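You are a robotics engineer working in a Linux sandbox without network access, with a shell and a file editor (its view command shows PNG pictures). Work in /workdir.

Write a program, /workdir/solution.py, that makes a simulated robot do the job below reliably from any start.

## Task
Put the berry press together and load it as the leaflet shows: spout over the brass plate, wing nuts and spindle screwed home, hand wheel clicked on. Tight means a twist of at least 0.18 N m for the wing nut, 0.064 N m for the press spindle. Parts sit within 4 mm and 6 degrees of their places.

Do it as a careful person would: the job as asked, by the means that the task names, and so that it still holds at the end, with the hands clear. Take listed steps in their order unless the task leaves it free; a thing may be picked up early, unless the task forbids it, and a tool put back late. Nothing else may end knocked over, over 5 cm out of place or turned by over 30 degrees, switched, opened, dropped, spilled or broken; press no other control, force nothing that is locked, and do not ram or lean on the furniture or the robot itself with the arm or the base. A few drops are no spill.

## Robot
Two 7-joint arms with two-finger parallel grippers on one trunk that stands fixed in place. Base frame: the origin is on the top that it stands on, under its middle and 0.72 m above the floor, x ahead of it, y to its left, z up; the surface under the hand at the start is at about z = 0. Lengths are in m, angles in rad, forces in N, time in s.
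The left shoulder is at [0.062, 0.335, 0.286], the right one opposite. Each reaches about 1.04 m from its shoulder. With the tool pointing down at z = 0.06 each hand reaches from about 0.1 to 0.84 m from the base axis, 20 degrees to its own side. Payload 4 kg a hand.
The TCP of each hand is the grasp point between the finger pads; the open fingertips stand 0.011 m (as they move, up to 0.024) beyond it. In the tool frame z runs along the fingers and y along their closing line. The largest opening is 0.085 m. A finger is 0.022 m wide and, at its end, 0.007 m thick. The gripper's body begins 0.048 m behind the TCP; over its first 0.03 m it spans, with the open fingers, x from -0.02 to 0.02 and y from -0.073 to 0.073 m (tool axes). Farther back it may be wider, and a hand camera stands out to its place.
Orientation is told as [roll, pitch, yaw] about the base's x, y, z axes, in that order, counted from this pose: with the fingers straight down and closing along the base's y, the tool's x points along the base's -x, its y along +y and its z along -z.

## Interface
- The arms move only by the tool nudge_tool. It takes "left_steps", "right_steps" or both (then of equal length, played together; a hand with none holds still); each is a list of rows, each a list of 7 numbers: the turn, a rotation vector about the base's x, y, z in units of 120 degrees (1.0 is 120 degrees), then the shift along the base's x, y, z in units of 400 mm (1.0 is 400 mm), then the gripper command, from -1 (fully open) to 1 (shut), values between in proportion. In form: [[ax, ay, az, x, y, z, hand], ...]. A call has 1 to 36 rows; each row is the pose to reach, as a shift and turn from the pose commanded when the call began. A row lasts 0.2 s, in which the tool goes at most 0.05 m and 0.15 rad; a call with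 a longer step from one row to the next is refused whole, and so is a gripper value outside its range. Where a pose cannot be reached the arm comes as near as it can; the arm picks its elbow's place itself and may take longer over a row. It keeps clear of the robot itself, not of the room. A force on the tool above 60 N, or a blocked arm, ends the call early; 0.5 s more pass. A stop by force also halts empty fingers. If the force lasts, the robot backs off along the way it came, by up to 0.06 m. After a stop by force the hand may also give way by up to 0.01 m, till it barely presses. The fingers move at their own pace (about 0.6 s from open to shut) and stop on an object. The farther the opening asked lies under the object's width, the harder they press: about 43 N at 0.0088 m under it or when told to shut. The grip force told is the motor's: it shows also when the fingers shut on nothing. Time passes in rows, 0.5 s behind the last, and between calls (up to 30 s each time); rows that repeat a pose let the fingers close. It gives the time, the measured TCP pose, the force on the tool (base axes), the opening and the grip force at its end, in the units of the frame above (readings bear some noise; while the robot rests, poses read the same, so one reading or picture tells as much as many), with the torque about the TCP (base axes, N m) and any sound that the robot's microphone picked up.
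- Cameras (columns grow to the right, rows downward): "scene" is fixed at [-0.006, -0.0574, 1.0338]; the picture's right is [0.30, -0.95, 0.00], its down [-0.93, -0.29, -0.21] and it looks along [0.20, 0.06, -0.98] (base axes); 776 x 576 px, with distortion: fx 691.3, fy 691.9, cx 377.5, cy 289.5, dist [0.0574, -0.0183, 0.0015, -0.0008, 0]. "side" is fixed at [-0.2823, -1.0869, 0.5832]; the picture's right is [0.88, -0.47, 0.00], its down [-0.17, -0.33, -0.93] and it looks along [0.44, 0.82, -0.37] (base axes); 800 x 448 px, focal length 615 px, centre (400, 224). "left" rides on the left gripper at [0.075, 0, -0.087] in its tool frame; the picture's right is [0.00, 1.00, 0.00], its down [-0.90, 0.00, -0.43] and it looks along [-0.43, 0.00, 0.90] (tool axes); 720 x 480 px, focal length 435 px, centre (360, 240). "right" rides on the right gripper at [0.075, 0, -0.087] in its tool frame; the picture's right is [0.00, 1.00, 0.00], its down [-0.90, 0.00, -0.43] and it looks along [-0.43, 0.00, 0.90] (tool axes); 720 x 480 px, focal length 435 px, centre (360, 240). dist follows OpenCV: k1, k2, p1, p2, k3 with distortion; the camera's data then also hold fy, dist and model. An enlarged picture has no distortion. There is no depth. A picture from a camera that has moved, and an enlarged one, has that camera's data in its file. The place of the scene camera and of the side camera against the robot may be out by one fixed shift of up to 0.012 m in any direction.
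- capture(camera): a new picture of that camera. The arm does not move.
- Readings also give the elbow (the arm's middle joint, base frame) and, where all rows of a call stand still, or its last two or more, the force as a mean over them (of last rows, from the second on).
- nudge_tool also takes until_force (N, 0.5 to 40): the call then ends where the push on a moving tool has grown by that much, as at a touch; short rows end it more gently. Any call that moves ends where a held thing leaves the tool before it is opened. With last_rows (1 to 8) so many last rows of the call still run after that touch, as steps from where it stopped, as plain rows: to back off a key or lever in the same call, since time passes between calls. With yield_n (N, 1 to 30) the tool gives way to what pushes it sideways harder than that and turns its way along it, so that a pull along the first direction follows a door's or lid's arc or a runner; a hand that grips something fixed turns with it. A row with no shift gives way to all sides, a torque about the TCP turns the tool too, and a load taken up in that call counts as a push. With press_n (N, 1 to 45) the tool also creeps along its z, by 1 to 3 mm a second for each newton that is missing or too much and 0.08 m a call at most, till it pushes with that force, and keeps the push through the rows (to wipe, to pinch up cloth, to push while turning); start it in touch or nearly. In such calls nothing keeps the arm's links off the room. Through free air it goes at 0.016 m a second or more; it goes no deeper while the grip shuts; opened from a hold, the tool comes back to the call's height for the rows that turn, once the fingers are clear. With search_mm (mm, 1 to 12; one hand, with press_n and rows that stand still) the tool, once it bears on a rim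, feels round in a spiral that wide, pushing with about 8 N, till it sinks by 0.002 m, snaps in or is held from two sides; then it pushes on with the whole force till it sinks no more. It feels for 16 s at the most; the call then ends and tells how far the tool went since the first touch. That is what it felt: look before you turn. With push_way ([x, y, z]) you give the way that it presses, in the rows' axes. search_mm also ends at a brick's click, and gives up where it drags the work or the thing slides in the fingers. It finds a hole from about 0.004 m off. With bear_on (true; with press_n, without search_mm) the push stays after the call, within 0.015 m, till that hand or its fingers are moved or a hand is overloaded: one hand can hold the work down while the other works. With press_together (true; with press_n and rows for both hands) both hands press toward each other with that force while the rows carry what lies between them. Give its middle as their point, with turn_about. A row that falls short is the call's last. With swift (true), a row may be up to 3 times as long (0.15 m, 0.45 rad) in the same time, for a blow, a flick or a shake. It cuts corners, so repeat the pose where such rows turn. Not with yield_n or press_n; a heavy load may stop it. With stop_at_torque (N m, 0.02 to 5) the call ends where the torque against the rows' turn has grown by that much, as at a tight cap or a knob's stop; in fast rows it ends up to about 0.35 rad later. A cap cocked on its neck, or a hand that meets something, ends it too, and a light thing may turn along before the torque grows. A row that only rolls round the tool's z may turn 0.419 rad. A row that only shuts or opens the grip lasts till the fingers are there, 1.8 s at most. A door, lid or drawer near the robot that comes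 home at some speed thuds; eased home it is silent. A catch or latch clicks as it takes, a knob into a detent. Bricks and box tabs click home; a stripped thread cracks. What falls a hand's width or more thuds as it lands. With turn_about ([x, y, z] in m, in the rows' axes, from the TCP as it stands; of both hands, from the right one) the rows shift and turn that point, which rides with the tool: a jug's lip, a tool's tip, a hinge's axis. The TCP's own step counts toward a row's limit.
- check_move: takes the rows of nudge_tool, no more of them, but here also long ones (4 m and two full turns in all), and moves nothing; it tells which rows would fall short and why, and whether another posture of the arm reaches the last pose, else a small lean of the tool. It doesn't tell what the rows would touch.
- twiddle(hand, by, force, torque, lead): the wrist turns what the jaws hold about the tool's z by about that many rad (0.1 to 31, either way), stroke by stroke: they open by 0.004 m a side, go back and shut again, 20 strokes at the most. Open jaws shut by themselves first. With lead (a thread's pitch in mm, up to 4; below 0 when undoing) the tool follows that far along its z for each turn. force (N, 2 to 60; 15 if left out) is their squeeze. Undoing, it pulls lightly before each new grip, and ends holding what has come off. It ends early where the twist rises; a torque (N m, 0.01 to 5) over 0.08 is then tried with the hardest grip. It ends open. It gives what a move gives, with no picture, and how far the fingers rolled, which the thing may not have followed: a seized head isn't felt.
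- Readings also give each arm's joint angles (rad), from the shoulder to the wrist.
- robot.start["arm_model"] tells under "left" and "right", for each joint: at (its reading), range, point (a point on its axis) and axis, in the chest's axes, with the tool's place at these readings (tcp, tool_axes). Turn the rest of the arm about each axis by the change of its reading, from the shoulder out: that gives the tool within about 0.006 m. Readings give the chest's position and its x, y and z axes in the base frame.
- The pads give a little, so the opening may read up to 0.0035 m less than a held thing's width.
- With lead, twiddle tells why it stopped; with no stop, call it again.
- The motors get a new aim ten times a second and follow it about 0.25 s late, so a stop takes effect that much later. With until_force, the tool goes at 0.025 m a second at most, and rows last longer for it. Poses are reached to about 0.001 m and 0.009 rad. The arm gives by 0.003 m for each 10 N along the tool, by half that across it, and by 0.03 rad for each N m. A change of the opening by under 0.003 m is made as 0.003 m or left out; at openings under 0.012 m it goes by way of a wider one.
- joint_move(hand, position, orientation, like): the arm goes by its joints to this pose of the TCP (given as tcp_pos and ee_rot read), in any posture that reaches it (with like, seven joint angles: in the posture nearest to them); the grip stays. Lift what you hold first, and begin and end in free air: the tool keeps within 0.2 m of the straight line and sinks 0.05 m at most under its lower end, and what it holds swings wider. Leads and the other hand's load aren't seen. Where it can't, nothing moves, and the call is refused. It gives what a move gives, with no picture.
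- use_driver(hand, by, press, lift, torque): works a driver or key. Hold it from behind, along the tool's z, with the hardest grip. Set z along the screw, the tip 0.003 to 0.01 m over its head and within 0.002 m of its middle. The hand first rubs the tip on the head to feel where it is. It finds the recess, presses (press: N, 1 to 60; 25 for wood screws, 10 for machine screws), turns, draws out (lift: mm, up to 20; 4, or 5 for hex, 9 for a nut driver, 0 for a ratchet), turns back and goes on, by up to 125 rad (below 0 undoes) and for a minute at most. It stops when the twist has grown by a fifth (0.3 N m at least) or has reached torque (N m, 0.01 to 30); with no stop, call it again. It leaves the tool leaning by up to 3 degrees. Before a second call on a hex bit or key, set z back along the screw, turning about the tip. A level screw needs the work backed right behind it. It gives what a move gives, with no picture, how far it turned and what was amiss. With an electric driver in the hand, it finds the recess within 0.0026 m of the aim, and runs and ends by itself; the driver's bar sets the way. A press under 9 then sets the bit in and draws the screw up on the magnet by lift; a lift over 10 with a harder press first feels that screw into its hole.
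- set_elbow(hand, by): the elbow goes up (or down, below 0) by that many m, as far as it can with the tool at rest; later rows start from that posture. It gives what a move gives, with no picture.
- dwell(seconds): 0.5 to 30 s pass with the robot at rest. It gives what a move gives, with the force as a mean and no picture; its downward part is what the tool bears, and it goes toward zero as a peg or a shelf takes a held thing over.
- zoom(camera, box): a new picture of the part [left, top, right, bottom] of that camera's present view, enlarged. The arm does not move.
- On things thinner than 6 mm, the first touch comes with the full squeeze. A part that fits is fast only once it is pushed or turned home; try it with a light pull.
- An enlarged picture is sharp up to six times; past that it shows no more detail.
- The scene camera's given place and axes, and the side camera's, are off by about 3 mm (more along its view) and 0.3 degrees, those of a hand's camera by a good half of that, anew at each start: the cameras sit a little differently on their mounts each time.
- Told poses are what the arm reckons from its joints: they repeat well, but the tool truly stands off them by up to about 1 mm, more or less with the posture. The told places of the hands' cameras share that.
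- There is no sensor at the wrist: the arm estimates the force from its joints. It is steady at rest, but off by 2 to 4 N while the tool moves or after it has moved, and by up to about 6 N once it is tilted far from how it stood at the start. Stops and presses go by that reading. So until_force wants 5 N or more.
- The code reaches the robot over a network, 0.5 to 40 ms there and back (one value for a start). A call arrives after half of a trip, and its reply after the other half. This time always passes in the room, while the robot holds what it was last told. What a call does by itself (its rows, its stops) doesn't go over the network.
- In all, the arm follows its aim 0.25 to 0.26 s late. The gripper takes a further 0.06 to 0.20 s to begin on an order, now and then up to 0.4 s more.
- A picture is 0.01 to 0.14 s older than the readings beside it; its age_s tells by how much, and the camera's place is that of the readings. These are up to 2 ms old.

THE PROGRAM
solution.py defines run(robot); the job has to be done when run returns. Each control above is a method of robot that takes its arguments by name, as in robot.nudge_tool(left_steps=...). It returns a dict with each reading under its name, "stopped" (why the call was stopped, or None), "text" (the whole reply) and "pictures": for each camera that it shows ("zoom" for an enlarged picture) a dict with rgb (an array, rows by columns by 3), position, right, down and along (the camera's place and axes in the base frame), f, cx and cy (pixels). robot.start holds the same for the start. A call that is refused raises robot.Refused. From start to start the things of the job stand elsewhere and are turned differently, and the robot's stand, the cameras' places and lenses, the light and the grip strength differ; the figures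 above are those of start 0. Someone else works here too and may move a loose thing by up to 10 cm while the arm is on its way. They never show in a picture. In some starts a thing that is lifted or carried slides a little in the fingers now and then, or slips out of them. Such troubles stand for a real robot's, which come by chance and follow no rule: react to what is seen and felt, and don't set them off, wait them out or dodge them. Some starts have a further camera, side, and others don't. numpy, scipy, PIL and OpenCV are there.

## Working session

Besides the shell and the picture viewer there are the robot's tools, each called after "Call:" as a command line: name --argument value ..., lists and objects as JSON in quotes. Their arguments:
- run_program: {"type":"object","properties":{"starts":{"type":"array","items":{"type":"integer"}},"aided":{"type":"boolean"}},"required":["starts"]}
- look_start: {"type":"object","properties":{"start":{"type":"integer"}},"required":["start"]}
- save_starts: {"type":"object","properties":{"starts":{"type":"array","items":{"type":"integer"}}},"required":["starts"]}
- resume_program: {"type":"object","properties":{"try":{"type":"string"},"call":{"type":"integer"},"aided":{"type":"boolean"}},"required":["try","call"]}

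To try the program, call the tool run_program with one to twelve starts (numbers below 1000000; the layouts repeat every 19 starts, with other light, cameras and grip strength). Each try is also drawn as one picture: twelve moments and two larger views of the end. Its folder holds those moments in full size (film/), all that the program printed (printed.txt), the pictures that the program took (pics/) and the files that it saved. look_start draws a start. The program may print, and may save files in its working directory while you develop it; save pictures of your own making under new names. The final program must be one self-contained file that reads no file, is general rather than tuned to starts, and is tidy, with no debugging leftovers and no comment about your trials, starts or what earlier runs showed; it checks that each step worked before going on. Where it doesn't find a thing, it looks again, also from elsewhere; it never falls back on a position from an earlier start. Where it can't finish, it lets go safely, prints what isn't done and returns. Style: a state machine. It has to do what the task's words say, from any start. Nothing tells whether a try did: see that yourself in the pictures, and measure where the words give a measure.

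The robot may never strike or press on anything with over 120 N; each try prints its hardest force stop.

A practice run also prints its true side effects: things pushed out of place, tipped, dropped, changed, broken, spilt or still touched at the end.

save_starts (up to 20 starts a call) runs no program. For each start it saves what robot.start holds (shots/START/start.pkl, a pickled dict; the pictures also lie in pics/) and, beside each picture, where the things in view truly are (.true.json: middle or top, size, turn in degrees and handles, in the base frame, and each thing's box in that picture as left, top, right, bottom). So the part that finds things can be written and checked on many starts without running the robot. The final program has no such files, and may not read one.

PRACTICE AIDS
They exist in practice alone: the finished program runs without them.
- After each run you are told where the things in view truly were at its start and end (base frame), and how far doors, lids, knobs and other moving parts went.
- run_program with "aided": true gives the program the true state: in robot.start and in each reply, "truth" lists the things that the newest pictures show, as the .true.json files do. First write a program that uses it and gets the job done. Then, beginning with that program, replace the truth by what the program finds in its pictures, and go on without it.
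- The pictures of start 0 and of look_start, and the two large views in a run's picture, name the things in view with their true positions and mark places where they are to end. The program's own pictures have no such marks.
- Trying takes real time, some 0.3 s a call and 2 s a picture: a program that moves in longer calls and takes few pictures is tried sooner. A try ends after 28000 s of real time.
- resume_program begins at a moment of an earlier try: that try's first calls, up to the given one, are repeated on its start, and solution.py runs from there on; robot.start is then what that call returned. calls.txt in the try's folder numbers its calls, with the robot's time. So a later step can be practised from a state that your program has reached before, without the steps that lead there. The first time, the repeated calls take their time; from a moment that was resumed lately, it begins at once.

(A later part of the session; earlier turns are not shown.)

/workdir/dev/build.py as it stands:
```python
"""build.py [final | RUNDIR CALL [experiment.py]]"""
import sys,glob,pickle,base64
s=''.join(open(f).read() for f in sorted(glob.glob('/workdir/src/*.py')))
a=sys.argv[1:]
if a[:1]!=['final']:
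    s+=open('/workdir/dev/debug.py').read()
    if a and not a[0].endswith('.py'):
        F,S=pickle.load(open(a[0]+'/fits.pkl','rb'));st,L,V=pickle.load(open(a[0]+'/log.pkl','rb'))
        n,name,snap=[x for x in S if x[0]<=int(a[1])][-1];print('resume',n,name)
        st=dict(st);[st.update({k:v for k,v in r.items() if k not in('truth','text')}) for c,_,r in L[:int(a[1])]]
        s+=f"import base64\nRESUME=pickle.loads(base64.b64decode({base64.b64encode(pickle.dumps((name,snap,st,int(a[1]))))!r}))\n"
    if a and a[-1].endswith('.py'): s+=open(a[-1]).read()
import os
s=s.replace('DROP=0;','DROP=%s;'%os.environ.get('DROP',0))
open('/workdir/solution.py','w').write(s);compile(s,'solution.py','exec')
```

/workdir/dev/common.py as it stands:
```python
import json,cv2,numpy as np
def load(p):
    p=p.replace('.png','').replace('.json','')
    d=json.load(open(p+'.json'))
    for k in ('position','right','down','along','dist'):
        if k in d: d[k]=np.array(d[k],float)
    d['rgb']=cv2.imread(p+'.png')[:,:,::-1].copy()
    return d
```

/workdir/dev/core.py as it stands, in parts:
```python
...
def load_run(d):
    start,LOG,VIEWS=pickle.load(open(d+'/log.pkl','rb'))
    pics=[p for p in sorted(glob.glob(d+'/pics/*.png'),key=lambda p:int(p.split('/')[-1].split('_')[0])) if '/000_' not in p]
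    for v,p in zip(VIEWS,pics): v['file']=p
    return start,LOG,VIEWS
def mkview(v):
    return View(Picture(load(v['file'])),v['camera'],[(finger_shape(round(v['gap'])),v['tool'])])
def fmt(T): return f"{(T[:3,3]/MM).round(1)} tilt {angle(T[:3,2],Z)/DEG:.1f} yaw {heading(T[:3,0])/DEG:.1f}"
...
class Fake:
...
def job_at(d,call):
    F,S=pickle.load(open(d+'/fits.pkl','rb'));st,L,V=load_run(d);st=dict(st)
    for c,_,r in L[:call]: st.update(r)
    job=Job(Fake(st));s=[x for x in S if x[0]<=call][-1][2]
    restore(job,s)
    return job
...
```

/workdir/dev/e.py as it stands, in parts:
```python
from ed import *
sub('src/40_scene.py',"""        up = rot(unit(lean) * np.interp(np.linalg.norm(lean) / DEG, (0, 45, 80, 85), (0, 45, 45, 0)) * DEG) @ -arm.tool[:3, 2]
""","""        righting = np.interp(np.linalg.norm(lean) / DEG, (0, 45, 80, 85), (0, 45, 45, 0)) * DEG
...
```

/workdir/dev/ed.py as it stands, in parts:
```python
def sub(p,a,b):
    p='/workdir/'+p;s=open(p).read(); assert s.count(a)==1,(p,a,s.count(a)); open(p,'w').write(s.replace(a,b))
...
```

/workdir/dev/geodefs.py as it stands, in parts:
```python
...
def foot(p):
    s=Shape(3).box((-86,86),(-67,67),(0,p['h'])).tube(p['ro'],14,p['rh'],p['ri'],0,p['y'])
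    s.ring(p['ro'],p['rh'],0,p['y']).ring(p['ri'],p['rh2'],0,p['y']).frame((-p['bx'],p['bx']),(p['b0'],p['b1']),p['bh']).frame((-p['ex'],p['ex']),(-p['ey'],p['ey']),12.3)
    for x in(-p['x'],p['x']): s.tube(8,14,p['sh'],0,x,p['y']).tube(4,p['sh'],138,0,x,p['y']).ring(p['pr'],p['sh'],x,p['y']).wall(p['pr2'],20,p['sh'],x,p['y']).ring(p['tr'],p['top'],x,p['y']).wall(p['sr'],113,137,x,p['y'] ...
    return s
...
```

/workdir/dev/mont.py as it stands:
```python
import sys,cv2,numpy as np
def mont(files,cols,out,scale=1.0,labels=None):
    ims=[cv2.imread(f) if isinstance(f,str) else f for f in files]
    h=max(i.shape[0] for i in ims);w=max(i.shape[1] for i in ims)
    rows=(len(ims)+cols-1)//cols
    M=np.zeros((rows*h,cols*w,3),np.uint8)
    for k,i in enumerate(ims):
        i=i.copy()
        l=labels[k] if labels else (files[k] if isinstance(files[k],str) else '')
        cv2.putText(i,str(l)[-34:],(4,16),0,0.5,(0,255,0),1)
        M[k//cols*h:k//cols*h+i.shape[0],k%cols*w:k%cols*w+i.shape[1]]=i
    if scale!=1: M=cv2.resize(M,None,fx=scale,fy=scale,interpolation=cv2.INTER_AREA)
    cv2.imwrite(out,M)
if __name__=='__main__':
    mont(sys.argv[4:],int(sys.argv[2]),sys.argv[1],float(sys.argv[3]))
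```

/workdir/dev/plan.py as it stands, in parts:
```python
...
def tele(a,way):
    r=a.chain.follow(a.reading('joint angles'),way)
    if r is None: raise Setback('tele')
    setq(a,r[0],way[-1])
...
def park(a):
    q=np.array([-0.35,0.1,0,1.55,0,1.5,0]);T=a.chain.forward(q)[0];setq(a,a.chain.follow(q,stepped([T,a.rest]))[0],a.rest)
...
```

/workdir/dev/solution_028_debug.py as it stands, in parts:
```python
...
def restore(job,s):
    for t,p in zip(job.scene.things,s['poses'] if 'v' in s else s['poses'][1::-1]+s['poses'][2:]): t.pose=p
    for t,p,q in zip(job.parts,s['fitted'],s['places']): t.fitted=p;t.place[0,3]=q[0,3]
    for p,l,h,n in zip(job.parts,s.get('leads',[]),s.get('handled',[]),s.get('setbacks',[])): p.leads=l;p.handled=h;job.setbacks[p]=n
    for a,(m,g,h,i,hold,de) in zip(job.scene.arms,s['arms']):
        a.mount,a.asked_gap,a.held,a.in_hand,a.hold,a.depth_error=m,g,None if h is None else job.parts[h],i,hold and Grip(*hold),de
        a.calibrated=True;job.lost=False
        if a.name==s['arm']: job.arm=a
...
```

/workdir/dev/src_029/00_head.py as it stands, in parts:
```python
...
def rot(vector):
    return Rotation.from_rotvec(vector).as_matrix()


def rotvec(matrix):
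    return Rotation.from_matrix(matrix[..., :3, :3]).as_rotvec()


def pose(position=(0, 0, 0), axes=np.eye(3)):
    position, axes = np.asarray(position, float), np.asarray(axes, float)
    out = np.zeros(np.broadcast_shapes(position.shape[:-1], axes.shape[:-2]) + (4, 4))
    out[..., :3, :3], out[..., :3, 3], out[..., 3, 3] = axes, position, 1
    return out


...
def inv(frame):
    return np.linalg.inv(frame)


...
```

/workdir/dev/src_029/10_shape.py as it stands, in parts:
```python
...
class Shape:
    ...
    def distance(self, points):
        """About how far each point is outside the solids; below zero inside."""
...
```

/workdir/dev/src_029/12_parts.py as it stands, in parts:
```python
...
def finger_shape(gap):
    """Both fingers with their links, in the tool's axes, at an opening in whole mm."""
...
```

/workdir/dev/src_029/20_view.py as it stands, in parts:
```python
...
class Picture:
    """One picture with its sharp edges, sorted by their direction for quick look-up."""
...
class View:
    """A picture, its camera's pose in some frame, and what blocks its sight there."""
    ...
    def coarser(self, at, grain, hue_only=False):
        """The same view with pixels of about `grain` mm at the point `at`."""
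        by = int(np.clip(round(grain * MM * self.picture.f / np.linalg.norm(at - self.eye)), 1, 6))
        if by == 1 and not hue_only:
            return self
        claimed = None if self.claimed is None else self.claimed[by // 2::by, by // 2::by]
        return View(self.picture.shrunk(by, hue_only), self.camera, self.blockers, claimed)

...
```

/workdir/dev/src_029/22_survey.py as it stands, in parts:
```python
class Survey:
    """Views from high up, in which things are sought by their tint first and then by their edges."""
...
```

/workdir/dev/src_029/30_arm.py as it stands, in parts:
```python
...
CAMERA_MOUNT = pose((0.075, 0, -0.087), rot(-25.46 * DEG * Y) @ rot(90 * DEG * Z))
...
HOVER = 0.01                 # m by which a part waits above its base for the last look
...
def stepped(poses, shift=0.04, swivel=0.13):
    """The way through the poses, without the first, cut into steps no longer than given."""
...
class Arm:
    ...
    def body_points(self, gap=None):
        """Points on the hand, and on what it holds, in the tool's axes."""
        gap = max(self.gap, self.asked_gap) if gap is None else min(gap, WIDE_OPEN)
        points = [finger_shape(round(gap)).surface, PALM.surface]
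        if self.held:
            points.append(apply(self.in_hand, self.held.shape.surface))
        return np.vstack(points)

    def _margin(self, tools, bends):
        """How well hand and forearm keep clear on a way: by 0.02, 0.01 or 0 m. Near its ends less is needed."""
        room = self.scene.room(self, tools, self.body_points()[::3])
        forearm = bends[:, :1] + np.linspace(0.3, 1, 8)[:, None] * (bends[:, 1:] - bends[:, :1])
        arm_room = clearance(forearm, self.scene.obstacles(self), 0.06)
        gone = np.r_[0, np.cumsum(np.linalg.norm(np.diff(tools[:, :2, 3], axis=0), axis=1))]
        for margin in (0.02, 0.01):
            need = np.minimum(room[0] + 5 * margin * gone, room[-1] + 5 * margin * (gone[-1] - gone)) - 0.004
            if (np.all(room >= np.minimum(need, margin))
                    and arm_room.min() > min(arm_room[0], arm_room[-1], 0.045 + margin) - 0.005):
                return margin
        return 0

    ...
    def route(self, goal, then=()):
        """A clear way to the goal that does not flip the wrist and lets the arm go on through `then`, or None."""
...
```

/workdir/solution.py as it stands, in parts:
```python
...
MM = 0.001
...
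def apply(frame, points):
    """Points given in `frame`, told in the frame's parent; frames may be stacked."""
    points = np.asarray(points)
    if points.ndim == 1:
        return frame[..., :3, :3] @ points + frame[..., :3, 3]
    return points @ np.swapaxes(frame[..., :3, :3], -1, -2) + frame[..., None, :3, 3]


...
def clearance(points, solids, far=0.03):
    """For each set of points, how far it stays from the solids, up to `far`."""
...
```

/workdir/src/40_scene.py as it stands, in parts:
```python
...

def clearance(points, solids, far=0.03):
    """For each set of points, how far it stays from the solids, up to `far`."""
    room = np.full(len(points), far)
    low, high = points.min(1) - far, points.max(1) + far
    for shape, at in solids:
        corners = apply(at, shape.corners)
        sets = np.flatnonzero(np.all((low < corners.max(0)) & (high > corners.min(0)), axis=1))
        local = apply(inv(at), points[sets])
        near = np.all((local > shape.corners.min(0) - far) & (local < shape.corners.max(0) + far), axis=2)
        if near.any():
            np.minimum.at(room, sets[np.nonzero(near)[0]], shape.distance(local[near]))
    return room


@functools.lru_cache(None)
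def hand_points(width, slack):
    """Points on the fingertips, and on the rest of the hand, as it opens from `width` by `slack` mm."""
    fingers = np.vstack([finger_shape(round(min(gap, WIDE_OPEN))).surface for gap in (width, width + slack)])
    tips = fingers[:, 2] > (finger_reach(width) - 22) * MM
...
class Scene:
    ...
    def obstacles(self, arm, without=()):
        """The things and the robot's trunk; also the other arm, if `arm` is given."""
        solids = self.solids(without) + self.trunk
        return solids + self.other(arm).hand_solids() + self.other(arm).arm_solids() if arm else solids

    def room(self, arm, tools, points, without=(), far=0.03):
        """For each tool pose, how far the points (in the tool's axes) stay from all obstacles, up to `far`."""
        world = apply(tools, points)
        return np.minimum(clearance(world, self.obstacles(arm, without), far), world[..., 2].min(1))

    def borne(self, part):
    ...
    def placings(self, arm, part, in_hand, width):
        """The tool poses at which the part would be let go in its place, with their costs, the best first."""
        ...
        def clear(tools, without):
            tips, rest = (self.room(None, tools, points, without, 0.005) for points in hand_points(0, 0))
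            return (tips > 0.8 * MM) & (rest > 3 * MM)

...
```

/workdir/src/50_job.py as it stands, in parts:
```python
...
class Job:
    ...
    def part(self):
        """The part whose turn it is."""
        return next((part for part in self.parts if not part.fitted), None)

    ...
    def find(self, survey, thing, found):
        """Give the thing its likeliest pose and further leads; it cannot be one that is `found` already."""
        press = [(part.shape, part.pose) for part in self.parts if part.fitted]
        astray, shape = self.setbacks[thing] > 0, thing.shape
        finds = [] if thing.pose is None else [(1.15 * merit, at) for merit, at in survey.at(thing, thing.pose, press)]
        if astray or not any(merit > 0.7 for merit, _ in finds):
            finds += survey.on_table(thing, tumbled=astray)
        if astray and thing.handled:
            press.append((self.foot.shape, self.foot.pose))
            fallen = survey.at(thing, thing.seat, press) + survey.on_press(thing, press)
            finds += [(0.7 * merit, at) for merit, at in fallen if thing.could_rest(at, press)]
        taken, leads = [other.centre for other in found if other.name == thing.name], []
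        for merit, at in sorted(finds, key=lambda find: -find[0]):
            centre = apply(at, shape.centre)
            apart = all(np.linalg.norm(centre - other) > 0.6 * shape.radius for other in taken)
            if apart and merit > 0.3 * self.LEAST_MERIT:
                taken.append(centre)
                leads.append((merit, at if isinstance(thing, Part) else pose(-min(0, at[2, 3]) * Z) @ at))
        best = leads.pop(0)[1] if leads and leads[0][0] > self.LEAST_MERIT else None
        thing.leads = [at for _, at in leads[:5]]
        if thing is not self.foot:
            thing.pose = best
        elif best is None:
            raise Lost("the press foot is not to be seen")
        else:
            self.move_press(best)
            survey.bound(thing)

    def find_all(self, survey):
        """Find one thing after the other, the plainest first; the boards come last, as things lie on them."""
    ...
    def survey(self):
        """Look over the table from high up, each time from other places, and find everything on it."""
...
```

Call:
resume_program --try "032_start85" --call 148

```text
start 85: the program ran to its end; ended at 213 s after 5 calls; force stops 0; side effects: press strainer is still touched; picture: runs/033_start85/film.png
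truly, at the start (base frame, m): press foot middle [0.235, -0.04, 0.07], turned -23.0 degrees; juice pan middle [0.314, 0.316, 0.022], turned 88.0 degrees; strainer plate middle [0.255, 0.17, 0.017], turned -117.0 degrees; slatted cage middle [0.169, 0.315, 0.035], turned -136.0 degrees; berry pouch middle [0.2, -0.2, 0.024], turned -122.0 degrees; press plate middle [0.262, -0.303, 0.022], turned -90.0 degrees; thrust block middle [0.208, -0.401, 0.018], turned 54.0 degrees; press yoke middle [0.342, -0.295, 0.019], turned -90.0 degrees; wing nut middle [0.507, -0.305, 0.013], turned -12.0 degrees; wing nut middle [0.475, -0.216, 0.02], turned -166.0 degrees; press spindle middle [0.457, -0.422, 0.015], turned -54.0 degrees; hand wheel middle [0.456, 0.168, 0.019], turned 11.0 degrees; berry press leaflet middle [0.629, 0.0, 0.133], turned -90.0 degrees; right berry press parts board middle [0.357, -0.295, 0.019], turned -90.0 degrees; left berry press parts board middle [0.349, 0.276, 0.005], turned -86.0 degrees
truly, at the end (base frame, m): press foot middle [0.218, -0.12, 0.07], turned -15.0 degrees; juice pan middle [0.216, -0.129, 0.032], turned -14.0 degrees; strainer plate middle [0.24, -0.024, 0.055], turned -171.0 degrees; slatted cage middle [0.169, 0.315, 0.035], turned -136.0 degrees; berry pouch middle [0.197, -0.219, 0.023], turned -162.0 degrees; press plate middle [0.268, -0.335, 0.022], turned -86.0 degrees; thrust block middle [0.211, -0.418, 0.016], turned 4.0 degrees; press yoke middle [0.347, -0.322, 0.019], turned -86.0 degrees; wing nut middle [0.512, -0.313, 0.013], turned 28.0 degrees; wing nut middle [0.474, -0.234, 0.02], turned -162.0 degrees; press spindle middle [0.468, -0.433, 0.016], turned 2.0 degrees; hand wheel middle [0.456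, 0.168, 0.019], turned 11.0 degrees; left berry press parts board middle [0.349, 0.276, 0.005], turned -86.0 degrees; right berry press parts board middle [0.362, -0.321, 0.019], turned -86.0 degrees; berry press leaflet middle [0.629, 0.0, 0.133], turned -90.0 degrees
time: 213.1
left_tcp_pos: [0.2397, -0.0247, 0.0721]
left_ee_rot: [-0.007, -0.014, 1.958]
left_force: [2.1, 13.7, 4.4]
left_torque: [0.15, -0.02, 0.2]
left_finger_gap: 0.0568
left_gripper_force: 47.7
left_joint angles: [0.644, 0.681, -0.674, 1.963, 0.635, 0.735, -0.522]
left_elbow: [0.273, 0.1781, 0.615]
right_tcp_pos: [0.43, -0.4705, 0.3802]
right_ee_rot: [-0.001, 0.002, 2.791]
right_force: [0.2, 0.6, 0.8]
right_torque: [-0.13, 0.37, -0.08]
right_finger_gap: 0.0853
right_gripper_force: 0.0
right_joint angles: [-0.194, 0.192, 0.222, 1.412, -0.044, 1.543, 0.063]
right_elbow: [0.1391, -0.3509, 0.699]
left joints allow a turn about the tool's z of: [4.189, -4.014]
chest position: [0.0001, 0.0, 0.2858]
chest axes: [[1.0, 0.0, 0.0], [0.0, 1.0, 0.0], [0.0, 0.0, 1.0]]
```

Call:
resume_program --try "032_start85" --call 150

```text
start 85: the program ran to its end; ended at 217 s after 5 calls; force stops 0; side effects: press strainer is still touched; picture: runs/034_start85/film.png
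truly, at the start (base frame, m): press foot middle [0.235, -0.04, 0.07], turned -23.0 degrees; juice pan middle [0.314, 0.316, 0.022], turned 88.0 degrees; strainer plate middle [0.255, 0.17, 0.017], turned -117.0 degrees; slatted cage middle [0.169, 0.315, 0.035], turned -136.0 degrees; berry pouch middle [0.2, -0.2, 0.024], turned -122.0 degrees; press plate middle [0.262, -0.303, 0.022], turned -90.0 degrees; thrust block middle [0.208, -0.401, 0.018], turned 54.0 degrees; press yoke middle [0.342, -0.295, 0.019], turned -90.0 degrees; wing nut middle [0.507, -0.305, 0.013], turned -12.0 degrees; wing nut middle [0.475, -0.216, 0.02], turned -166.0 degrees; press spindle middle [0.457, -0.422, 0.015], turned -54.0 degrees; hand wheel middle [0.456, 0.168, 0.019], turned 11.0 degrees; berry press leaflet middle [0.629, 0.0, 0.133], turned -90.0 degrees; right berry press parts board middle [0.357, -0.295, 0.019], turned -90.0 degrees; left berry press parts board middle [0.349, 0.276, 0.005], turned -86.0 degrees
truly, at the end (base frame, m): press foot middle [0.218, -0.12, 0.07], turned -15.0 degrees; juice pan middle [0.217, -0.126, 0.026], turned -14.0 degrees; strainer plate middle [0.438, 0.038, 0.037], turned -127.0 degrees; slatted cage middle [0.169, 0.315, 0.035], turned -136.0 degrees; berry pouch middle [0.197, -0.219, 0.023], turned -162.0 degrees; press plate middle [0.268, -0.335, 0.022], turned -86.0 degrees; thrust block middle [0.211, -0.418, 0.016], turned 4.0 degrees; press yoke middle [0.347, -0.322, 0.019], turned -86.0 degrees; wing nut middle [0.512, -0.313, 0.013], turned 28.0 degrees; wing nut middle [0.474, -0.234, 0.02], turned -162.0 degrees; press spindle middle [0.468, -0.433, 0.016], turned 2.0 degrees; hand wheel middle [0.456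, 0.168, 0.019], turned 11.0 degrees; berry press leaflet middle [0.629, 0.0, 0.133], turned -90.0 degrees; left berry press parts board middle [0.349, 0.276, 0.005], turned -86.0 degrees; right berry press parts board middle [0.362, -0.321, 0.019], turned -86.0 degrees
time: 217.3
left_tcp_pos: [0.4383, 0.0379, 0.0542]
left_ee_rot: [0.002, 0.016, 2.739]
left_force: [-1.7, -1.3, 0.3]
left_torque: [0.2, -0.33, 0.07]
left_finger_gap: 0.0568
left_gripper_force: 47.6
left_joint angles: [0.353, 0.77, -0.478, 1.733, 0.496, 0.745, -0.677]
left_elbow: [0.335, 0.2351, 0.59]
right_tcp_pos: [0.43, -0.4704, 0.3802]
right_ee_rot: [-0.001, 0.002, 2.791]
right_force: [0.2, 0.6, 0.9]
right_torque: [-0.12, 0.38, -0.08]
right_finger_gap: 0.0853
right_gripper_force: 0.0
right_joint angles: [-0.194, 0.192, 0.222, 1.412, -0.044, 1.543, 0.061]
right_elbow: [0.1391, -0.3509, 0.699]
left joints allow a turn about the tool's z of: [4.363, -3.665]
chest position: [0.0001, 0.0, 0.2858]
chest axes: [[1.0, 0.0, 0.0], [0.0, 1.0, 0.0], [0.0, 0.0, 1.0]]
```

```bash
cd /workdir && cp dev/final_032.py solution.py; ls runs/033*/pics runs/034*/pics | tail -50
```

```text
runs/033_start85/pics:
170_scene.json
170_scene.png
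171_side.json
171_side.png
172_left.json
172_left.png
173_right.json
173_right.png
174_zoom.json
174_zoom.png

runs/034_start85/pics:
173_scene.json
173_scene.png
174_side.json
174_side.png
175_left.json
175_left.png
176_right.json
176_right.png
177_zoom.json
177_zoom.png
```

```bash
cd /workdir && python dev/mont.py view/a.png 2 0.9 runs/033_start85/pics/174_zoom.png runs/033_start85/pics/170_scene.png runs/032_start85/pics/162_zoom.png runs/032_start85/pics/165_zoom.png; sed -n 153,160p src/12_parts.py; sed -n '1,135p' src/10_shape.py | grep -n "def surface" -B2 -A22; grep -n "def distance" -A22 src/10_shape.py
```

```text
def palm_shape():
    """The rest of the hand with its cameras, and the wrist, in the tool's axes."""
    s = Shape(9).hull([(x, side * y, z) for x in (-18, 18) for side in (-1, 1)
                       for y, z in ((20, -48), (43, -80), (38, -105))])
    s.tube(39, -250, -104).tube(46, -355, -250).box((-55, -30), (-18, 18), (-121, -83))
    return s.box((36, 100), (-18, 18), (-125, -83)).box((33, 81), (-46, 46), (-168, -138))


68-
69-    @functools.cached_property
70:    def surface(self):
71-        """Points spread over the solids."""
72-        step, found = max(self.spacing, 3) * MM, []
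73-        for r, z0, z1, bore, x, y in self.tubes:
74-            circles = [(r, z) for z in np.linspace(z0, z1, int((z1 - z0) / step) + 2)]
75-            circles += itertools.product(np.arange(bore, r, step), (z0, z1))
76-            found += [a * compass(np.linspace(0, 2 * np.pi, int(2 * np.pi * a / step) + 2)) + [x, y, z]
77-                      for a, z in circles]
78-        for facet in self.facets:
79-            n = int(np.linalg.norm(facet - np.roll(facet, 1, 0), axis=1).max() / step) + 1
80-            found.append(np.array([(i, j, n - i - j) for i in range(n + 1) for j in range(n + 1 - i)]) @ facet / n)
81-        found = np.vstack([self.corners] + found)
82-        return found[np.unique(np.round(found / step), axis=0, return_index=True)[1]]
83-
84-    @property
85-    def skin(self):
86-        """Some fifty of these points."""
87-        return self.surface[::len(self.surface) // 50 + 1]
88-
89-    def edges(self, eyes, pick):
90-        """The picked edge points as seen from each eye: eyes by points by 3."""
91-        way = eyes[:, None] - self.points[pick]
92-        side = unit(np.stack([-way[..., 1], way[..., 0], np.zeros(way.shape[:2])], -1))
123:    def distance(self, points):
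124-        """About how far each point is outside the solids; below zero inside."""
125-        best = np.full(len(points), np.inf)
126-        for r, z0, z1, bore, x, y in self.tubes:
127-            radial = np.hypot(points[:, 0] - x, points[:, 1] - y)
128-            a = np.maximum(radial - r, bore - radial) if bore else radial - r
129-            b = np.maximum(z0 - points[:, 2], points[:, 2] - z1)
130-            best = np.minimum(best, np.where((a > 0) & (b > 0), np.hypot(a, b), np.maximum(a, b)))
131-        for planes in self.hulls:
132-            best = np.minimum(best, (planes[:, :3] @ points.T + planes[:, 3:]).max(0))
133-        return best
134-
135-
```

View /workdir/view/a.png

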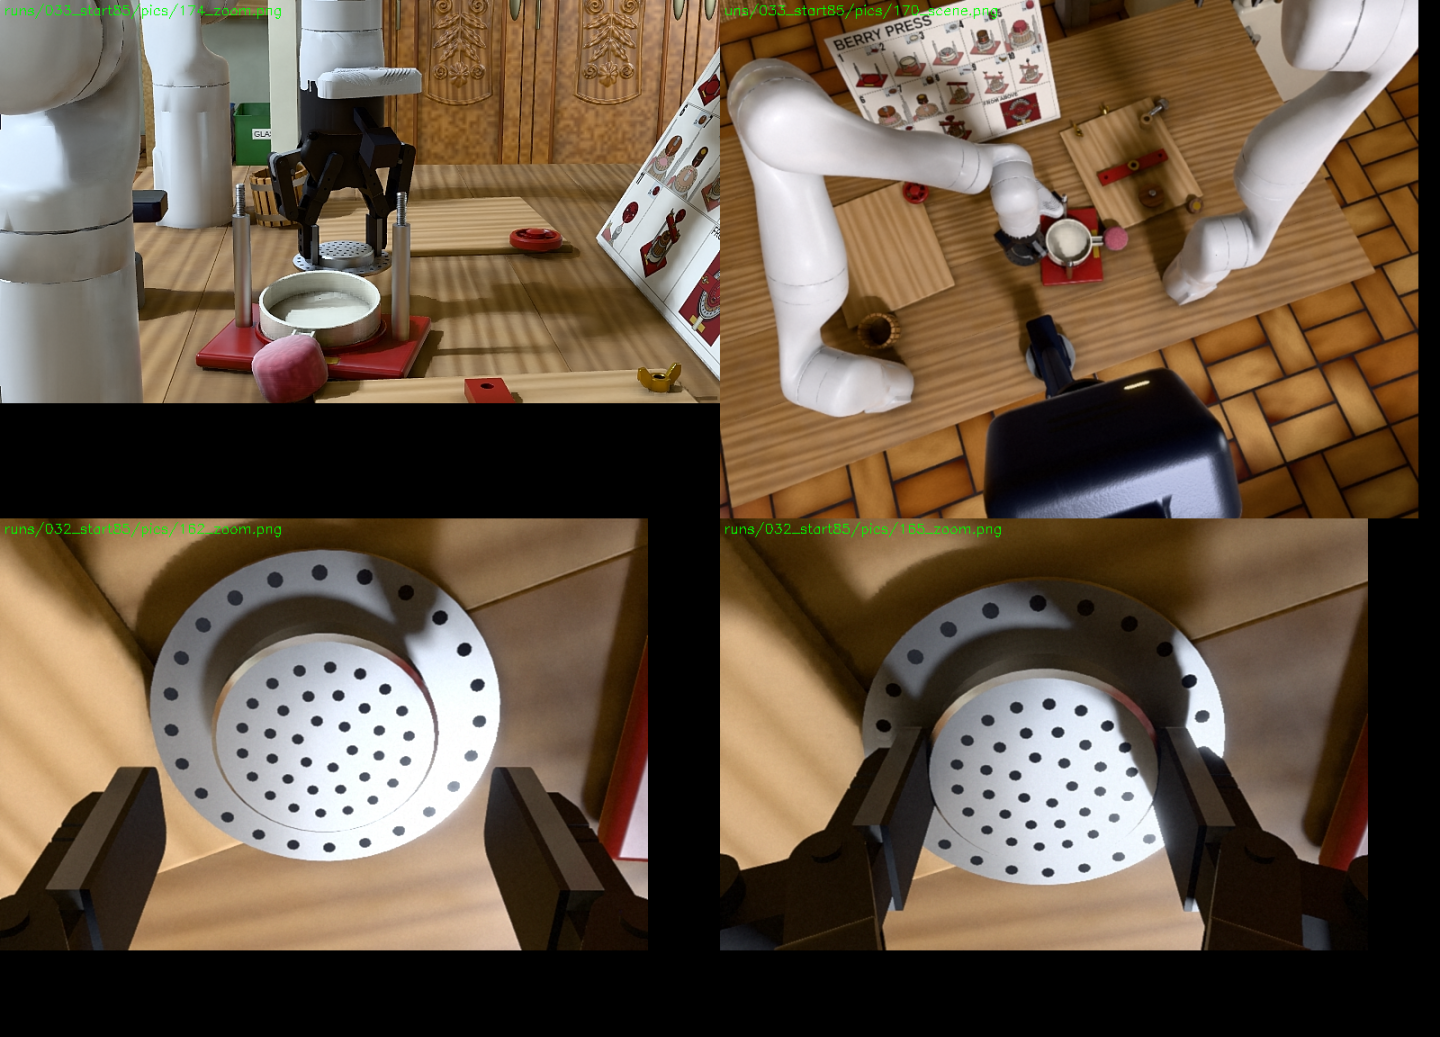

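```bash
cd /workdir/dev && cat ../src/22_survey.py && cat > t41.py <<'E'
from core import *
d='../runs/032_start85'
P=sorted(p for p in glob.glob(d+'/pics/*.png') if '/000_' not in p)
C=[l.split() for l in open(d+'/calls.txt')];C=[int(c[0]) for c in C if c[-1] in('zoom','capture')];pic=dict(zip(C,P))
def vw(c):
    D=load(pic[c]);cam=pose(D['position'],rot(rotvec(np.column_stack([D['right'],D['down'],D['along']]))))
    return View(Picture(D),cam,[(finger_shape(85),cam@inv(CAMERA_MOUNT))])
job=Job(Fake(load_run('../runs/028_start66')[0]))
def show():
    for t in job.scene.things: print('  ',t.name,t.pose is not None and (fmt(t.pose)))
job.find_all(Survey([vw(c) for c in(13,16,19,22,30,33,36,39)],job.scene.trunk));show()
pan=job.parts[0];pan.pose=pan.seat;pan.fitted=True;s=job.parts[1];s.handled=True;s.pose=None;job.setbacks[s]=1
f=job.foot.centre
V=[vw(c) for c in(93,96,99,102)]+[vw(c).coarser(f,1) for c in(105,107)]+[vw(c) for c in(113,116,119,122)]+[vw(c).coarser(f,1) for c in(125,127)]
print();job.find_all(Survey(V,job.scene.trunk));show()
pickle.dump([t.pose for t in job.scene.things],open('p85.pkl','wb'))
E
python t41.py
```

```text
class Survey:
    """Views from high up, in which things are sought by their tint first and then by their edges."""

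    CELL = 0.004
    GRID = np.stack(np.meshgrid(np.arange(0, 0.8, CELL), np.arange(-0.8, 0.8, CELL), 0.018, indexing="ij"), -1)[:, :, 0]

    def __init__(self, views, robot_solids):
        self.views, self.looks, self.weights = views, [], []
        for view in views:
            soft = cv2.GaussianBlur(view.picture.rgb.astype(np.float32), (0, 0), 0.8)
            red, green, blue = cv2.split(np.log(soft + 10))
            light = (red + green) / 2
            gy, gx = np.gradient(cv2.GaussianBlur(light, (0, 0), 1))
            xx, xy, yy = (cv2.GaussianBlur(v, (0, 0), 4) for v in (gx * gx, gx * gy, gy * gy))
            busy = 10 * np.sqrt(np.abs((xx + yy) / 2 - np.hypot((xx - yy) / 2, xy)))
            colour = np.dstack([red - green, green - blue, light])
            unhidden = np.pad(~view.covered(view.blockers + robot_solids)[1:-1, 1:-1], 1)
            middle = self._pixels(view, self.GRID[25:140, 65:-65])
            colour -= np.median(colour[middle][unhidden[middle]], axis=0)
            self.looks.append(np.dstack([colour, busy, (xx - yy) / (xx + yy + 1e-6)]))
            self.weights.append(unhidden.astype(np.float32))

    @staticmethod
    def _pixels(view, points):
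        u, v, _ = view.project(points)
        return (np.clip(v + 0.5, 0, view.picture.height - 1).astype(int),
                np.clip(u + 0.5, 0, view.picture.width - 1).astype(int))

    def explain(self, things):
        """Make the pixels of things that were found count for less in the search for others."""
        for view, weights in zip(self.views, self.weights):
            weights[view.covered([(thing.shape, thing.pose) for thing in things]) & (weights > 0)] = 0.15

    def bound(self, foot):
        """Leave out what lies too far from the press to be on the table."""
        for view, weights in zip(self.views, self.weights):
            rays = view.rays(*np.indices(weights.shape, float)[::-1])
            spots = view.eye - rays * view.eye[2] / np.minimum(rays[..., 2:], -0.01)
            weights[(spots[..., 0] > 0.7) | (np.abs(spots[..., 1] - foot.centre[1]) > 0.65)] = 0

    def _likeness(self, maps, points):
        """For each point, how well the views agree that it has the tint, from -1 to 1."""
        total, count = 0, 0.5
        for view, likeness, weights in zip(self.views, maps, self.weights):
            pixels = self._pixels(view, points)
            seen = weights[pixels] > 0
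            total, count = total + (2 * likeness[pixels] - 1) * seen, count + seen
        return (total - 0.35) / count

    def _maps(self, thing, everywhere=False):
        """For each view, how much each pixel has the thing's tint; `everywhere` also where others were found."""
        return [np.clip(look @ thing.tint[:-1] - thing.tint[-1], 0, 1) * (weights > 0 if everywhere else weights)
                for look, weights in zip(self.looks, self.weights)]

    def _spots(self, thing, maps, region=True, lifts=(0,)):
        """Yield the patches of the thing's tint and size, `lifts` above the grid; the clearest first."""
        size, peaks, taken = 0.4 * thing.shape.radius / self.CELL, [], []
        for lift in lifts:
            grid = self.GRID + lift * Z
            plan = np.maximum(self._likeness(maps, grid) + 0.7, 0)
            blobs = (cv2.GaussianBlur(plan, (0, 0), size) - 0.9 * cv2.GaussianBlur(plan, (0, 0), 2 * size)) * region
            peak = (blobs >= cv2.dilate(blobs, np.ones((5, 5), np.uint8))) & (blobs > 0.2 * blobs.max())
            peaks += zip(blobs[peak], grid[peak])
        for _, spot in sorted(peaks, key=lambda peak: -peak[0]):
            if all(np.linalg.norm((spot - other) * (1, 1, 0.25)) > 0.011 for other in taken):
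                taken.append(spot)
                yield spot

    def _views_of(self, thing, spot):
        if thing.shape.radius > 0.2:
            return self.views
        views = [view for view, weights in zip(self.views, self.weights) if weights[self._pixels(view, spot)]]
        return sorted(views, key=lambda view: np.linalg.norm(view.eye - spot))[:4]

    def _judge(self, thing, maps, starts, views):
        """The merit and the pose of the best fit from these starts."""
        best, share = refine(thing, starts, views, free=thing.free, spin=(thing.period, thing.askew) == (360, 180))
        like = self._likeness(maps, apply(best, thing.shape.skin)).mean()
        misses = sum(np.linalg.norm(apply(best, thing.shape.centre) - at) < 0.012 for at in thing.missed_at)
        return share * (1.3 + like) * len(views) / (len(views) + 1) / (1 + 0.4 * misses), best

    def _search(self, thing, maps, spot, views, tumbled, free):
        """Two finds near the spot: from the rough poses that suit the tint, and from those that suit the edges."""
        shape = thing.shape
        near, around = (thing.guesses(spot, spread * shape.radius, count * (1 + 2 * tumbled), tumbled)
                        for spread, count in ((0.15, 1500), (0.5, 600)))
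        if free is ON_TABLE:
            for poses in (near, around):
                poses[:, 2, 3] += 0.005 - thing.lowest(poses)
        widths = np.geomspace(max(5, 0.1 * shape.radius / MM), 3, 4)
        by_tint = near[np.argsort(-self._likeness(maps, apply(near, shape.skin)).mean(1))[:160:2]]
        by_edges = fit(shape, around, views, widths[:3], 36, free)[0][:60]
        return [self._judge(thing, maps, fit(shape, poses, views, widths, 60, free)[0], views)
                for poses in (by_tint, by_edges)]

    def at(self, thing, place, solids):
        """The find, if the place is in view, of the thing lying just there among the solids."""
        views = [view.among(solids) for view in self._views_of(thing, apply(place, thing.shape.centre))]
        return [self._judge(thing, self._maps(thing, True), place[None], views)] if views else []

    def on_table(self, thing, tumbled):
        """Finds of the thing on the table; each is a merit and a pose."""
        maps, found = self._maps(thing), []
        for rank, spot in zip(range(14), self._spots(thing, maps)):
            if any(merit > max(0.33, 0.75 - 0.07 * rank) for merit, _ in found):
                break
            if views := self._views_of(thing, spot):
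                found += [(merit / (1 + max(0, abs(thing.lowest(at) - 0.005) - 0.008) / 0.015), at)
                          for merit, at in self._search(thing, maps, spot, views, tumbled, ON_TABLE)]
        return found

    def on_press(self, part, solids):
        """Finds of a part that may have fallen on the press, which is made of the solids."""
        maps, found = self._maps(part, True), []
        region = np.linalg.norm((self.GRID - part.foot.centre)[..., :2], axis=2) < 0.11
        lifts = np.arange(0.005, part.place[2, 3] + 0.04, 0.015)
        for spot in itertools.islice(self._spots(part, maps, region, lifts), 8):
            if views := [view.among(solids) for view in self._views_of(part, spot)]:
                found += self._search(part, maps, spot, views, True, UPRIGHT)
        return found


   press foot [237.7 -33.3   1.5] tilt 0.0 yaw -23.0
   leaflet [628.1   0.7   0. ] tilt 0.0 yaw 0.1
   socket [ 432.1 -370.    10.2] tilt 0.0 yaw 143.6
   juice pan [299.7 315.6  12.3] tilt 0.6 yaw 88.0
   strainer plate [253.8 169.8  13.4] tilt 1.5 yaw -85.1
   slatted cage [172.5 316.2   8. ] tilt 8.9 yaw -63.4
   berry pouch [ 205.6 -200.3    6.8] tilt 19.3 yaw 101.7
   press plate [ 261.9 -303.4   12.3] tilt 0.7 yaw 0.7
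   thrust block [ 213.5 -401.6    8. ] tilt 30.4 yaw -60.3
   press yoke [ 341.8 -294.9   10.5] tilt 0.9 yaw -90.1
   wing nut [ 475.2 -215.5   11.3] tilt 3.5 yaw -166.9
   wing nut [ 498.9 -304.4    8.9] tilt 54.7 yaw 167.4
   press spindle [ 445.8 -390.3   12.8] tilt 89.0 yaw 20.0
   hand wheel [454.5 168.2  12.4] tilt 2.6 yaw -6.3
   board [347.4 275.1   0. ] tilt 0.0 yaw -175.8
   board [ 356.6 -294.8    0. ] tilt 0.0 yaw 180.0

   press foot [238.5 -32.9   0. ] tilt 0.0 yaw -22.8
   leaflet [628.1   0.7   0. ] tilt 0.0 yaw 0.1
   socket [ 432.1 -370.1   10.5] tilt 0.0 yaw 169.7
   juice pan [238.5 -32.9  14. ] tilt 0.0 yaw -22.8
   strainer plate [248.8 112.2   6. ] tilt 6.7 yaw 168.3
   slatted cage [172.5 315.6   7.5] tilt 8.8 yaw -62.2
   berry pouch [ 205.6 -200.     7. ] tilt 18.0 yaw 98.1
   press plate [ 261.2 -303.2   10.5] tilt 2.4 yaw 30.6
   thrust block [ 213.8 -401.6    8.1] tilt 30.8 yaw -57.7
   press yoke [ 341.7 -294.9   10.8] tilt 1.7 yaw -90.0
   wing nut [ 474.9 -215.8   11. ] tilt 1.4 yaw -166.5
   wing nut [ 498.8 -304.6    9. ] tilt 54.4 yaw 167.1
   press spindle [277.   82.   -0.5] tilt 45.5 yaw 26.3
   hand wheel [454.6 168.   13. ] tilt 1.3 yaw 17.9
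   board [347.3 275.1   0. ] tilt 0.0 yaw -175.8
   board [ 356.5 -294.7    0. ] tilt 0.0 yaw -180.0
```

```bash
cd /workdir/dev; cmp ../solution.py final_032.py; cat > t42.py <<'E'
import core
from core import *
for nm in('at','on_table'):
    def w(nm,f):
        def g(self,thing,*a,**k):
            r=f(self,thing,*a,**k);print('     ',nm,thing.name,[(round(m,2),*(apply(at,thing.shape.centre)/MM).round().astype(int).tolist()) for m,at in sorted(r,key=lambda x:-x[0])[:4]]);return r
        return g
    setattr(Survey,nm,w(nm,getattr(Survey,nm)))
exec(open('t41.py').read().replace('show()\n','\n'))
sp=job.parts[9];print([apply(l,sp.shape.centre) for l in sp.leads])
print('sunk',np.sort(clearance(apply(sp.pose,sp.shape.skin)[:,None],[(s.shape,s.pose)])/MM).round(1))
E
python t42.py | sed 's/np.float64//g'; sed -n '/^def press_parts/q;/def could_rest/,+5p' ../src/14_things.py
```

```text
      on_table press foot [((0.61), 235, -40, 71), ((0.61), 235, -40, 71), ((0.07), 438, 113, 68), ((0.06), 358, -500, 65)]
      on_table leaflet [((0.72), 629, 1, 131), ((0.72), 629, 1, 131)]
      on_table press yoke [((1.0), 342, -295, 19), ((1.0), 342, -295, 19), ((0.09), 444, 159, 7), ((0.08), 469, 56, 15)]
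      on_table hand wheel [((0.91), 455, 168, 21), ((0.88), 455, 168, 21)]
      on_table socket [((0.78), 432, -370, 24), ((0.78), 432, -370, 24), ((0.16), 510, -310, 17), ((0.15), 510, -296, 18)]
      on_table juice pan [((0.89), 312, 315, 24), ((0.89), 312, 315, 24), ((0.27), 256, 158, 1), ((0.27), 256, 158, 1)]
      on_table strainer plate [((1.11), 254, 170, 20), ((1.1), 254, 170, 20)]
      on_table slatted cage [((0.52), 168, 315, 38), ((0.49), 168, 315, 37), ((0.11), 269, -309, 42), ((0.11), 270, -310, 41)]
      on_table berry pouch [((1.0), 200, -200, 24), ((0.98), 200, -200, 24)]
      on_table press plate [((0.77), 262, -303, 24), ((0.75), 262, -303, 24)]
      on_table thrust block [((0.72), 208, -402, 17), ((0.7), 208, -402, 17), ((0.28), 480, -226, 17), ((0.24), 513, -298, 10)]
      on_table wing nut [((0.58), 475, -216, 21), ((0.56), 475, -216, 21), ((0.53), 507, -305, 14), ((0.53), 507, -305, 15)]
      on_table wing nut [((0.53), 507, -305, 14), ((0.53), 507, -305, 15)]
      on_table press spindle [((0.5), 457, -422, 13), ((0.5), 457, -422, 13)]
      on_table board [((0.72), 347, 275, 5), ((0.7), 347, 275, 5)]
      on_table board [((0.72), 357, -295, 3), ((0.72), 357, -295, 3)]

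      at press foot [((0.51), 236, -39, 68)]
      on_table press foot [((0.45), 236, -39, 69), ((0.45), 236, -39, 69), ((0.08), 599, -124, 63), ((0.07), 435, 113, 63)]
      at leaflet [((0.7), 629, 1, 132)]
      at press yoke [((1.0), 342, -295, 20)]
      at hand wheel [((0.93), 455, 168, 22)]
      at socket [((0.75), 432, -370, 24)]
      at slatted cage [((0.45), 168, 315, 37)]
      on_table slatted cage [((0.46), 169, 314, 38), ((0.46), 169, 314, 38), ((0.42), 168, 315, 37), ((0.41), 168, 315, 37)]
      at berry pouch [((1.2), 200, -200, 24)]
      at press plate [((0.78), 262, -303, 23)]
      at thrust block [((0.67), 208, -402, 18)]
      at wing nut [((0.59), 475, -216, 20)]
      on_table wing nut [((0.59), 475, -216, 20), ((0.59), 475, -216, 20), ((0.55), 506, -305, 14), ((0.55), 506, -305, 14)]
      at wing nut [((0.56), 506, -305, 15)]
      on_table wing nut [((0.55), 506, -305, 14), ((0.55), 506, -305, 14)]
      at press spindle [((0.44), 457, -423, 14)]
      on_table press spindle [((0.61), 291, 102, 23), ((0.45), 457, -423, 14), ((0.32), 275, 115, 29), ((0.2), 456, -420, 36)]
      on_table strainer plate [((1.12), 249, 111, 13), ((1.06), 249, 111, 13)]
      at strainer plate [((0.44), 238, -31, 19)]
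      at board [((1.02), 347, 275, 5)]
      at board [((0.75), 357, -295, 3)]
[array([ 0.457, -0.423,  0.014]), array([0.275, 0.115, 0.029]), array([ 0.456, -0.42 ,  0.036]), array([ 0.308,  0.09 , -0.002])]
sunk [-0.8 -0.6  0.3  0.5  0.6  0.8  0.8  0.8  1.3  2.   2.4  4.3  4.7  6.2  6.5 13.8 14.5 15.1 15.5 16.1 16.3 18.  18.8 19.  19.1 19.6 19.8 20.  20.1 20.2 21.3 22.2 22.4 23.3 23.5 24.1 24.5 24.9 25.5
 27.2 27.2 28.6 28.9 29.1 30.  30.  30. ]
    def could_rest(self, at, solids):
        """Whether, in this pose, it lies on the table or on the solids without being sunk in them."""
        points = apply(at, self.shape.skin)
        room = np.minimum(clearance(points[:, None], solids), points[:, 2])
        return np.mean(room < -2 * MM) < 0.15 and room.min() < 12 * MM
```

```bash
cd /workdir/dev && cat par.sh && cat > t43.py <<'E'
"""re-surveys: merit at the old pose against the best elsewhere, for things that are not astray"""
from core import *
R={}
for nm in('at','on_table'):
    def w(nm,f):
        def g(self,thing,*a,**k):
            r=f(self,thing,*a,**k);R.setdefault((nm,id(thing)),r);return r
        return g
    setattr(Survey,nm,w(nm,getattr(Survey,nm)))
for d in sys.argv[1:]:
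    S=pickle.load(open(d+'/fits.pkl','rb'))[1];V=load_run(d)[2]
    for i in [i for i,s in enumerate(S) if s[1]=='survey'][1:4]:
        if i+1>=len(S) or S[i+1][1]!='next_part': continue
        job=job_at(d,S[i][0]);restore(job,S[i][2]);R.clear();old=[t.pose for t in job.scene.things]
        vs=[mkview(v).coarser(job.foot.centre,1) if v['at'] else mkview(v) for v in V if S[i][0]<v['call']<=S[i+1][0] and (not v['at'] or v['at'][1]>.1)]
        job.find_all(Survey(vs,job.scene.trunk))
        for t,o in zip(job.scene.things,old):
            if o is None or job.setbacks[t] or ('on_table',id(t)) not in R: continue
            c=apply(o,t.shape.centre);a=max([m for m,_ in R.get(('at',id(t)),[])],default=0)
            e=[(m,np.linalg.norm(apply(at,t.shape.centre)-c)) for m,at in R['on_table',id(t)] if all(np.linalg.norm(apply(at,t.shape.centre)-apply(q,u.shape.centre))>.008 for u,q in zip(job.scene.things,old) if u.name==t.name and q is not None)]
            m,far=max(e,default=(0,0))
            if m>.7*a or a<.35: print(d[-11:],S[i][0],t.name,f"at {a:.2f} elsewhere {m:.2f} {far/MM:.0f}mm (part {job.part.name})",flush=True)
E
timeout 560 ./par.sh t43.py ../runs/028_* ../runs/025_*
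```

```text
#!/bin/bash
# par.sh script dirs... : run on two halves
s=$1; shift; a=("$@"); n=$(( (${#a[@]}+1)/2 ))
export OMP_NUM_THREADS=1 OPENBLAS_NUM_THREADS=1
python $s "${a[@]:0:$n}" > /tmp/p0 2>&1 &
python $s "${a[@]:$n}" > /tmp/p1 2>&1; wait; cat /tmp/p0 /tmp/p1
028_start60 198 wing nut at 0.33 elsewhere 0.00 0mm (part press plate)
028_start62 313 wing nut at 0.25 elsewhere 0.00 0mm (part wing nut)
028_start64 233 wing nut at 0.49 elsewhere 0.41 99mm (part thrust block)
028_start64 233 wing nut at 0.32 elsewhere 0.41 9mm (part thrust block)
028_start65 105 slatted cage at 0.23 elsewhere 0.13 655mm (part strainer plate)
028_start66 131 wing nut at 0.26 elsewhere 0.00 0mm (part slatted cage)
025_start43 406 wing nut at 0.38 elsewhere 0.55 112mm (part wing nut)
025_start56 335 wing nut at 0.24 elsewhere 0.00 0mm (part press yoke)
```

```bash
cd /workdir/dev && export OMP_NUM_THREADS=1 OPENBLAS_NUM_THREADS=1; cp -r ../src src_032; cat > t44.py <<'E'
from plan import *
job=Job(Fake(dict(load_run('../runs/028_start66')[0])))
for t,p in zip(job.scene.things,pickle.load(open('p85.pkl','rb'))): t.pose=p
job.parts[0].fitted=True;p=job.part;a=job.arm
for x in job.scene.arms: park(x)
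D=load('../runs/032_start85/pics/165_zoom.png');T=pose(D['position'],rot(rotvec(np.column_stack([D['right'],D['down'],D['along']]))))@inv(CAMERA_MOUNT)
g=min(p.grips,key=lambda g:np.abs(p.pose@g.tool-T).sum());a.held,a.hold,a.in_hand,a.asked_gap=p,g,inv(g.tool),48
tele(a,stepped([a.aim,pose(.025*Z)@T]))
lift=pose((p.entry+HOVER)*Z)
for _,tool in job.scene.placings(a,p,a.in_hand,g.width)[:3]:
    w=a.route(lift@tool,[tool]);W=stepped([a.aim,*w],.005)
    print(len(w),'top',w[:,2,3].max().round(3),'least room to pan/foot mm',(clearance(apply(W,a.body_points()),[(t.shape,t.pose) for t in(job.foot,job.parts[0])]).min()/MM).round(1))
E
echo before; python t44.py; python - <<'E'
from ed import *
sub('src/40_scene.py','''def clearance(points, solids, far=0.03):
    """For each set of points, how far it stays from the solids, up to `far`."""
    room = np.full(len(points), far)
    low, high = points.min(1) - far, points.max(1) + far
    for shape, at in solids:
''','''def clearances(points, solids, far=0.03):
    """For each solid and each set of points, how far they stay apart, up to `far`."""
    rooms = np.full((len(solids), len(points)), far)
    low, high = points.min(1) - far, points.max(1) + far
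    for room, (shape, at) in zip(rooms, solids):
''')
sub('src/40_scene.py','''shape.distance(local[near]))
    return room
''','''shape.distance(local[near]))
    return rooms


def clearance(points, solids, far=0.03):
    """For each set of points, how far it stays from all the solids, up to `far`."""
    return clearances(points, solids, far).min(0, initial=far)
''')
sub('src/40_scene.py','''    def room(self, arm, tools, points, without=(), far=0.03):
        """For each tool pose, how far the points (in the tool's axes) stay from all obstacles, up to `far`."""
        world = apply(tools, points)
        return np.minimum(clearance(world, self.obstacles(arm, without), far), world[..., 2].min(1))
''','''    def rooms(self, arm, tools, points, without=(), far=0.03):
        """How far the points (in the tool's axes) stay from each obstacle and from the table, at each tool pose."""
        world = apply(tools, points)
        return np.vstack([clearances(world, self.obstacles(arm, without), far), world[..., 2].min(1)])

    def room(self, arm, tools, points, without=(), far=0.03):
        """For each tool pose, the least of these distances, up to `far`."""
        return self.rooms(arm, tools, points, without, far).min(0)
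''')
sub('src/30_arm.py','''        """How well hand and forearm keep clear on a way: by 0.02, 0.01 or 0 m. Near its ends less is needed."""
        room = self.scene.room(self, tools, self.body_points()[::3])
''','''        """How well hand and forearm keep clear on a way: by 0.02, 0.01 or 0 m.

        Near a tight end less is needed, but only what makes that end tight may be grazed.
        """
        rooms = self.scene.rooms(self, tools, self.body_points()[::3])
''')
sub('src/30_arm.py','''            need = np.minimum(room[0] + 5 * margin * gone, room[-1] + 5 * margin * (gone[-1] - gone)) - 0.004
            if (np.all(room >= np.minimum(need, margin))
''','''            needs = np.minimum(rooms[:, :1] + 5 * margin * gone, rooms[:, -1:] + 5 * margin * (gone[-1] - gone)) - 0.004
            if (np.all(rooms >= np.clip(needs.min(0), np.minimum(needs, margin / 2), margin))
''')
sub('src/50_job.py','''        finds = [] if thing.pose is None else [(1.15 * merit, at) for merit, at in survey.at(thing, thing.pose, press)]
''','''        trust = 1.15 if astray or thing.striking else 1.5   # in its still lying where it was seen
        finds = [] if thing.pose is None else [(trust * merit, at) for merit, at in survey.at(thing, thing.pose, press)]
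''')
E
echo after; python t44.py; cp p85.pkl p85_old.pkl; python t41.py | tail -5; cp p85_old.pkl p85.pkl; cp o1.txt o1_old.txt; cp o2.txt o2_old.txt
(timeout 420 python t39.py 2000 400 > o1.txt 2>&1 & timeout 420 python t39.py 3000 400 nut spindle yoke pan > o2.txt 2>&1; wait); cat o1.txt o2.txt | wc -l; diff <(cat o1.txt o2.txt | sed 's/ [0-9]*$//') <(cat o1_old.txt o2_old.txt| sed 's/ [0-9]*$//') | grep -v "^[0-9-]" | sort -k2,2n | awk '{c[$2]++; l[$2]=l[$2] "\n" $0} END{for(k in c) if(c[k]>1) print l[k]}'
```

```text
before
7 top 0.073 least room to pan/foot mm -1.6
5 top 0.073 least room to pan/foot mm -1.6
13 top 0.14 least room to pan/foot mm 10.2
after
11 top 0.14 least room to pan/foot mm 10.2
9 top 0.14 least room to pan/foot mm 10.2
13 top 0.14 least room to pan/foot mm 10.2
   wing nut [ 498.8 -304.6    9. ] tilt 54.4 yaw 167.1
   press spindle [ 445.  -390.7   12.1] tilt 87.4 yaw 7.3
   hand wheel [454.6 168.   13. ] tilt 1.3 yaw 17.9
   board [347.3 275.1   0. ] tilt 0.0 yaw -175.8
   board [ 356.5 -294.7    0. ] tilt 0.0 yaw -180.0
216
```

```bash
cd /workdir && python dev/build.py final && cp solution.py dev/final_035.py && awk 'length>120' solution.py; wc -l solution.py
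```

```text
2104 solution.py
```

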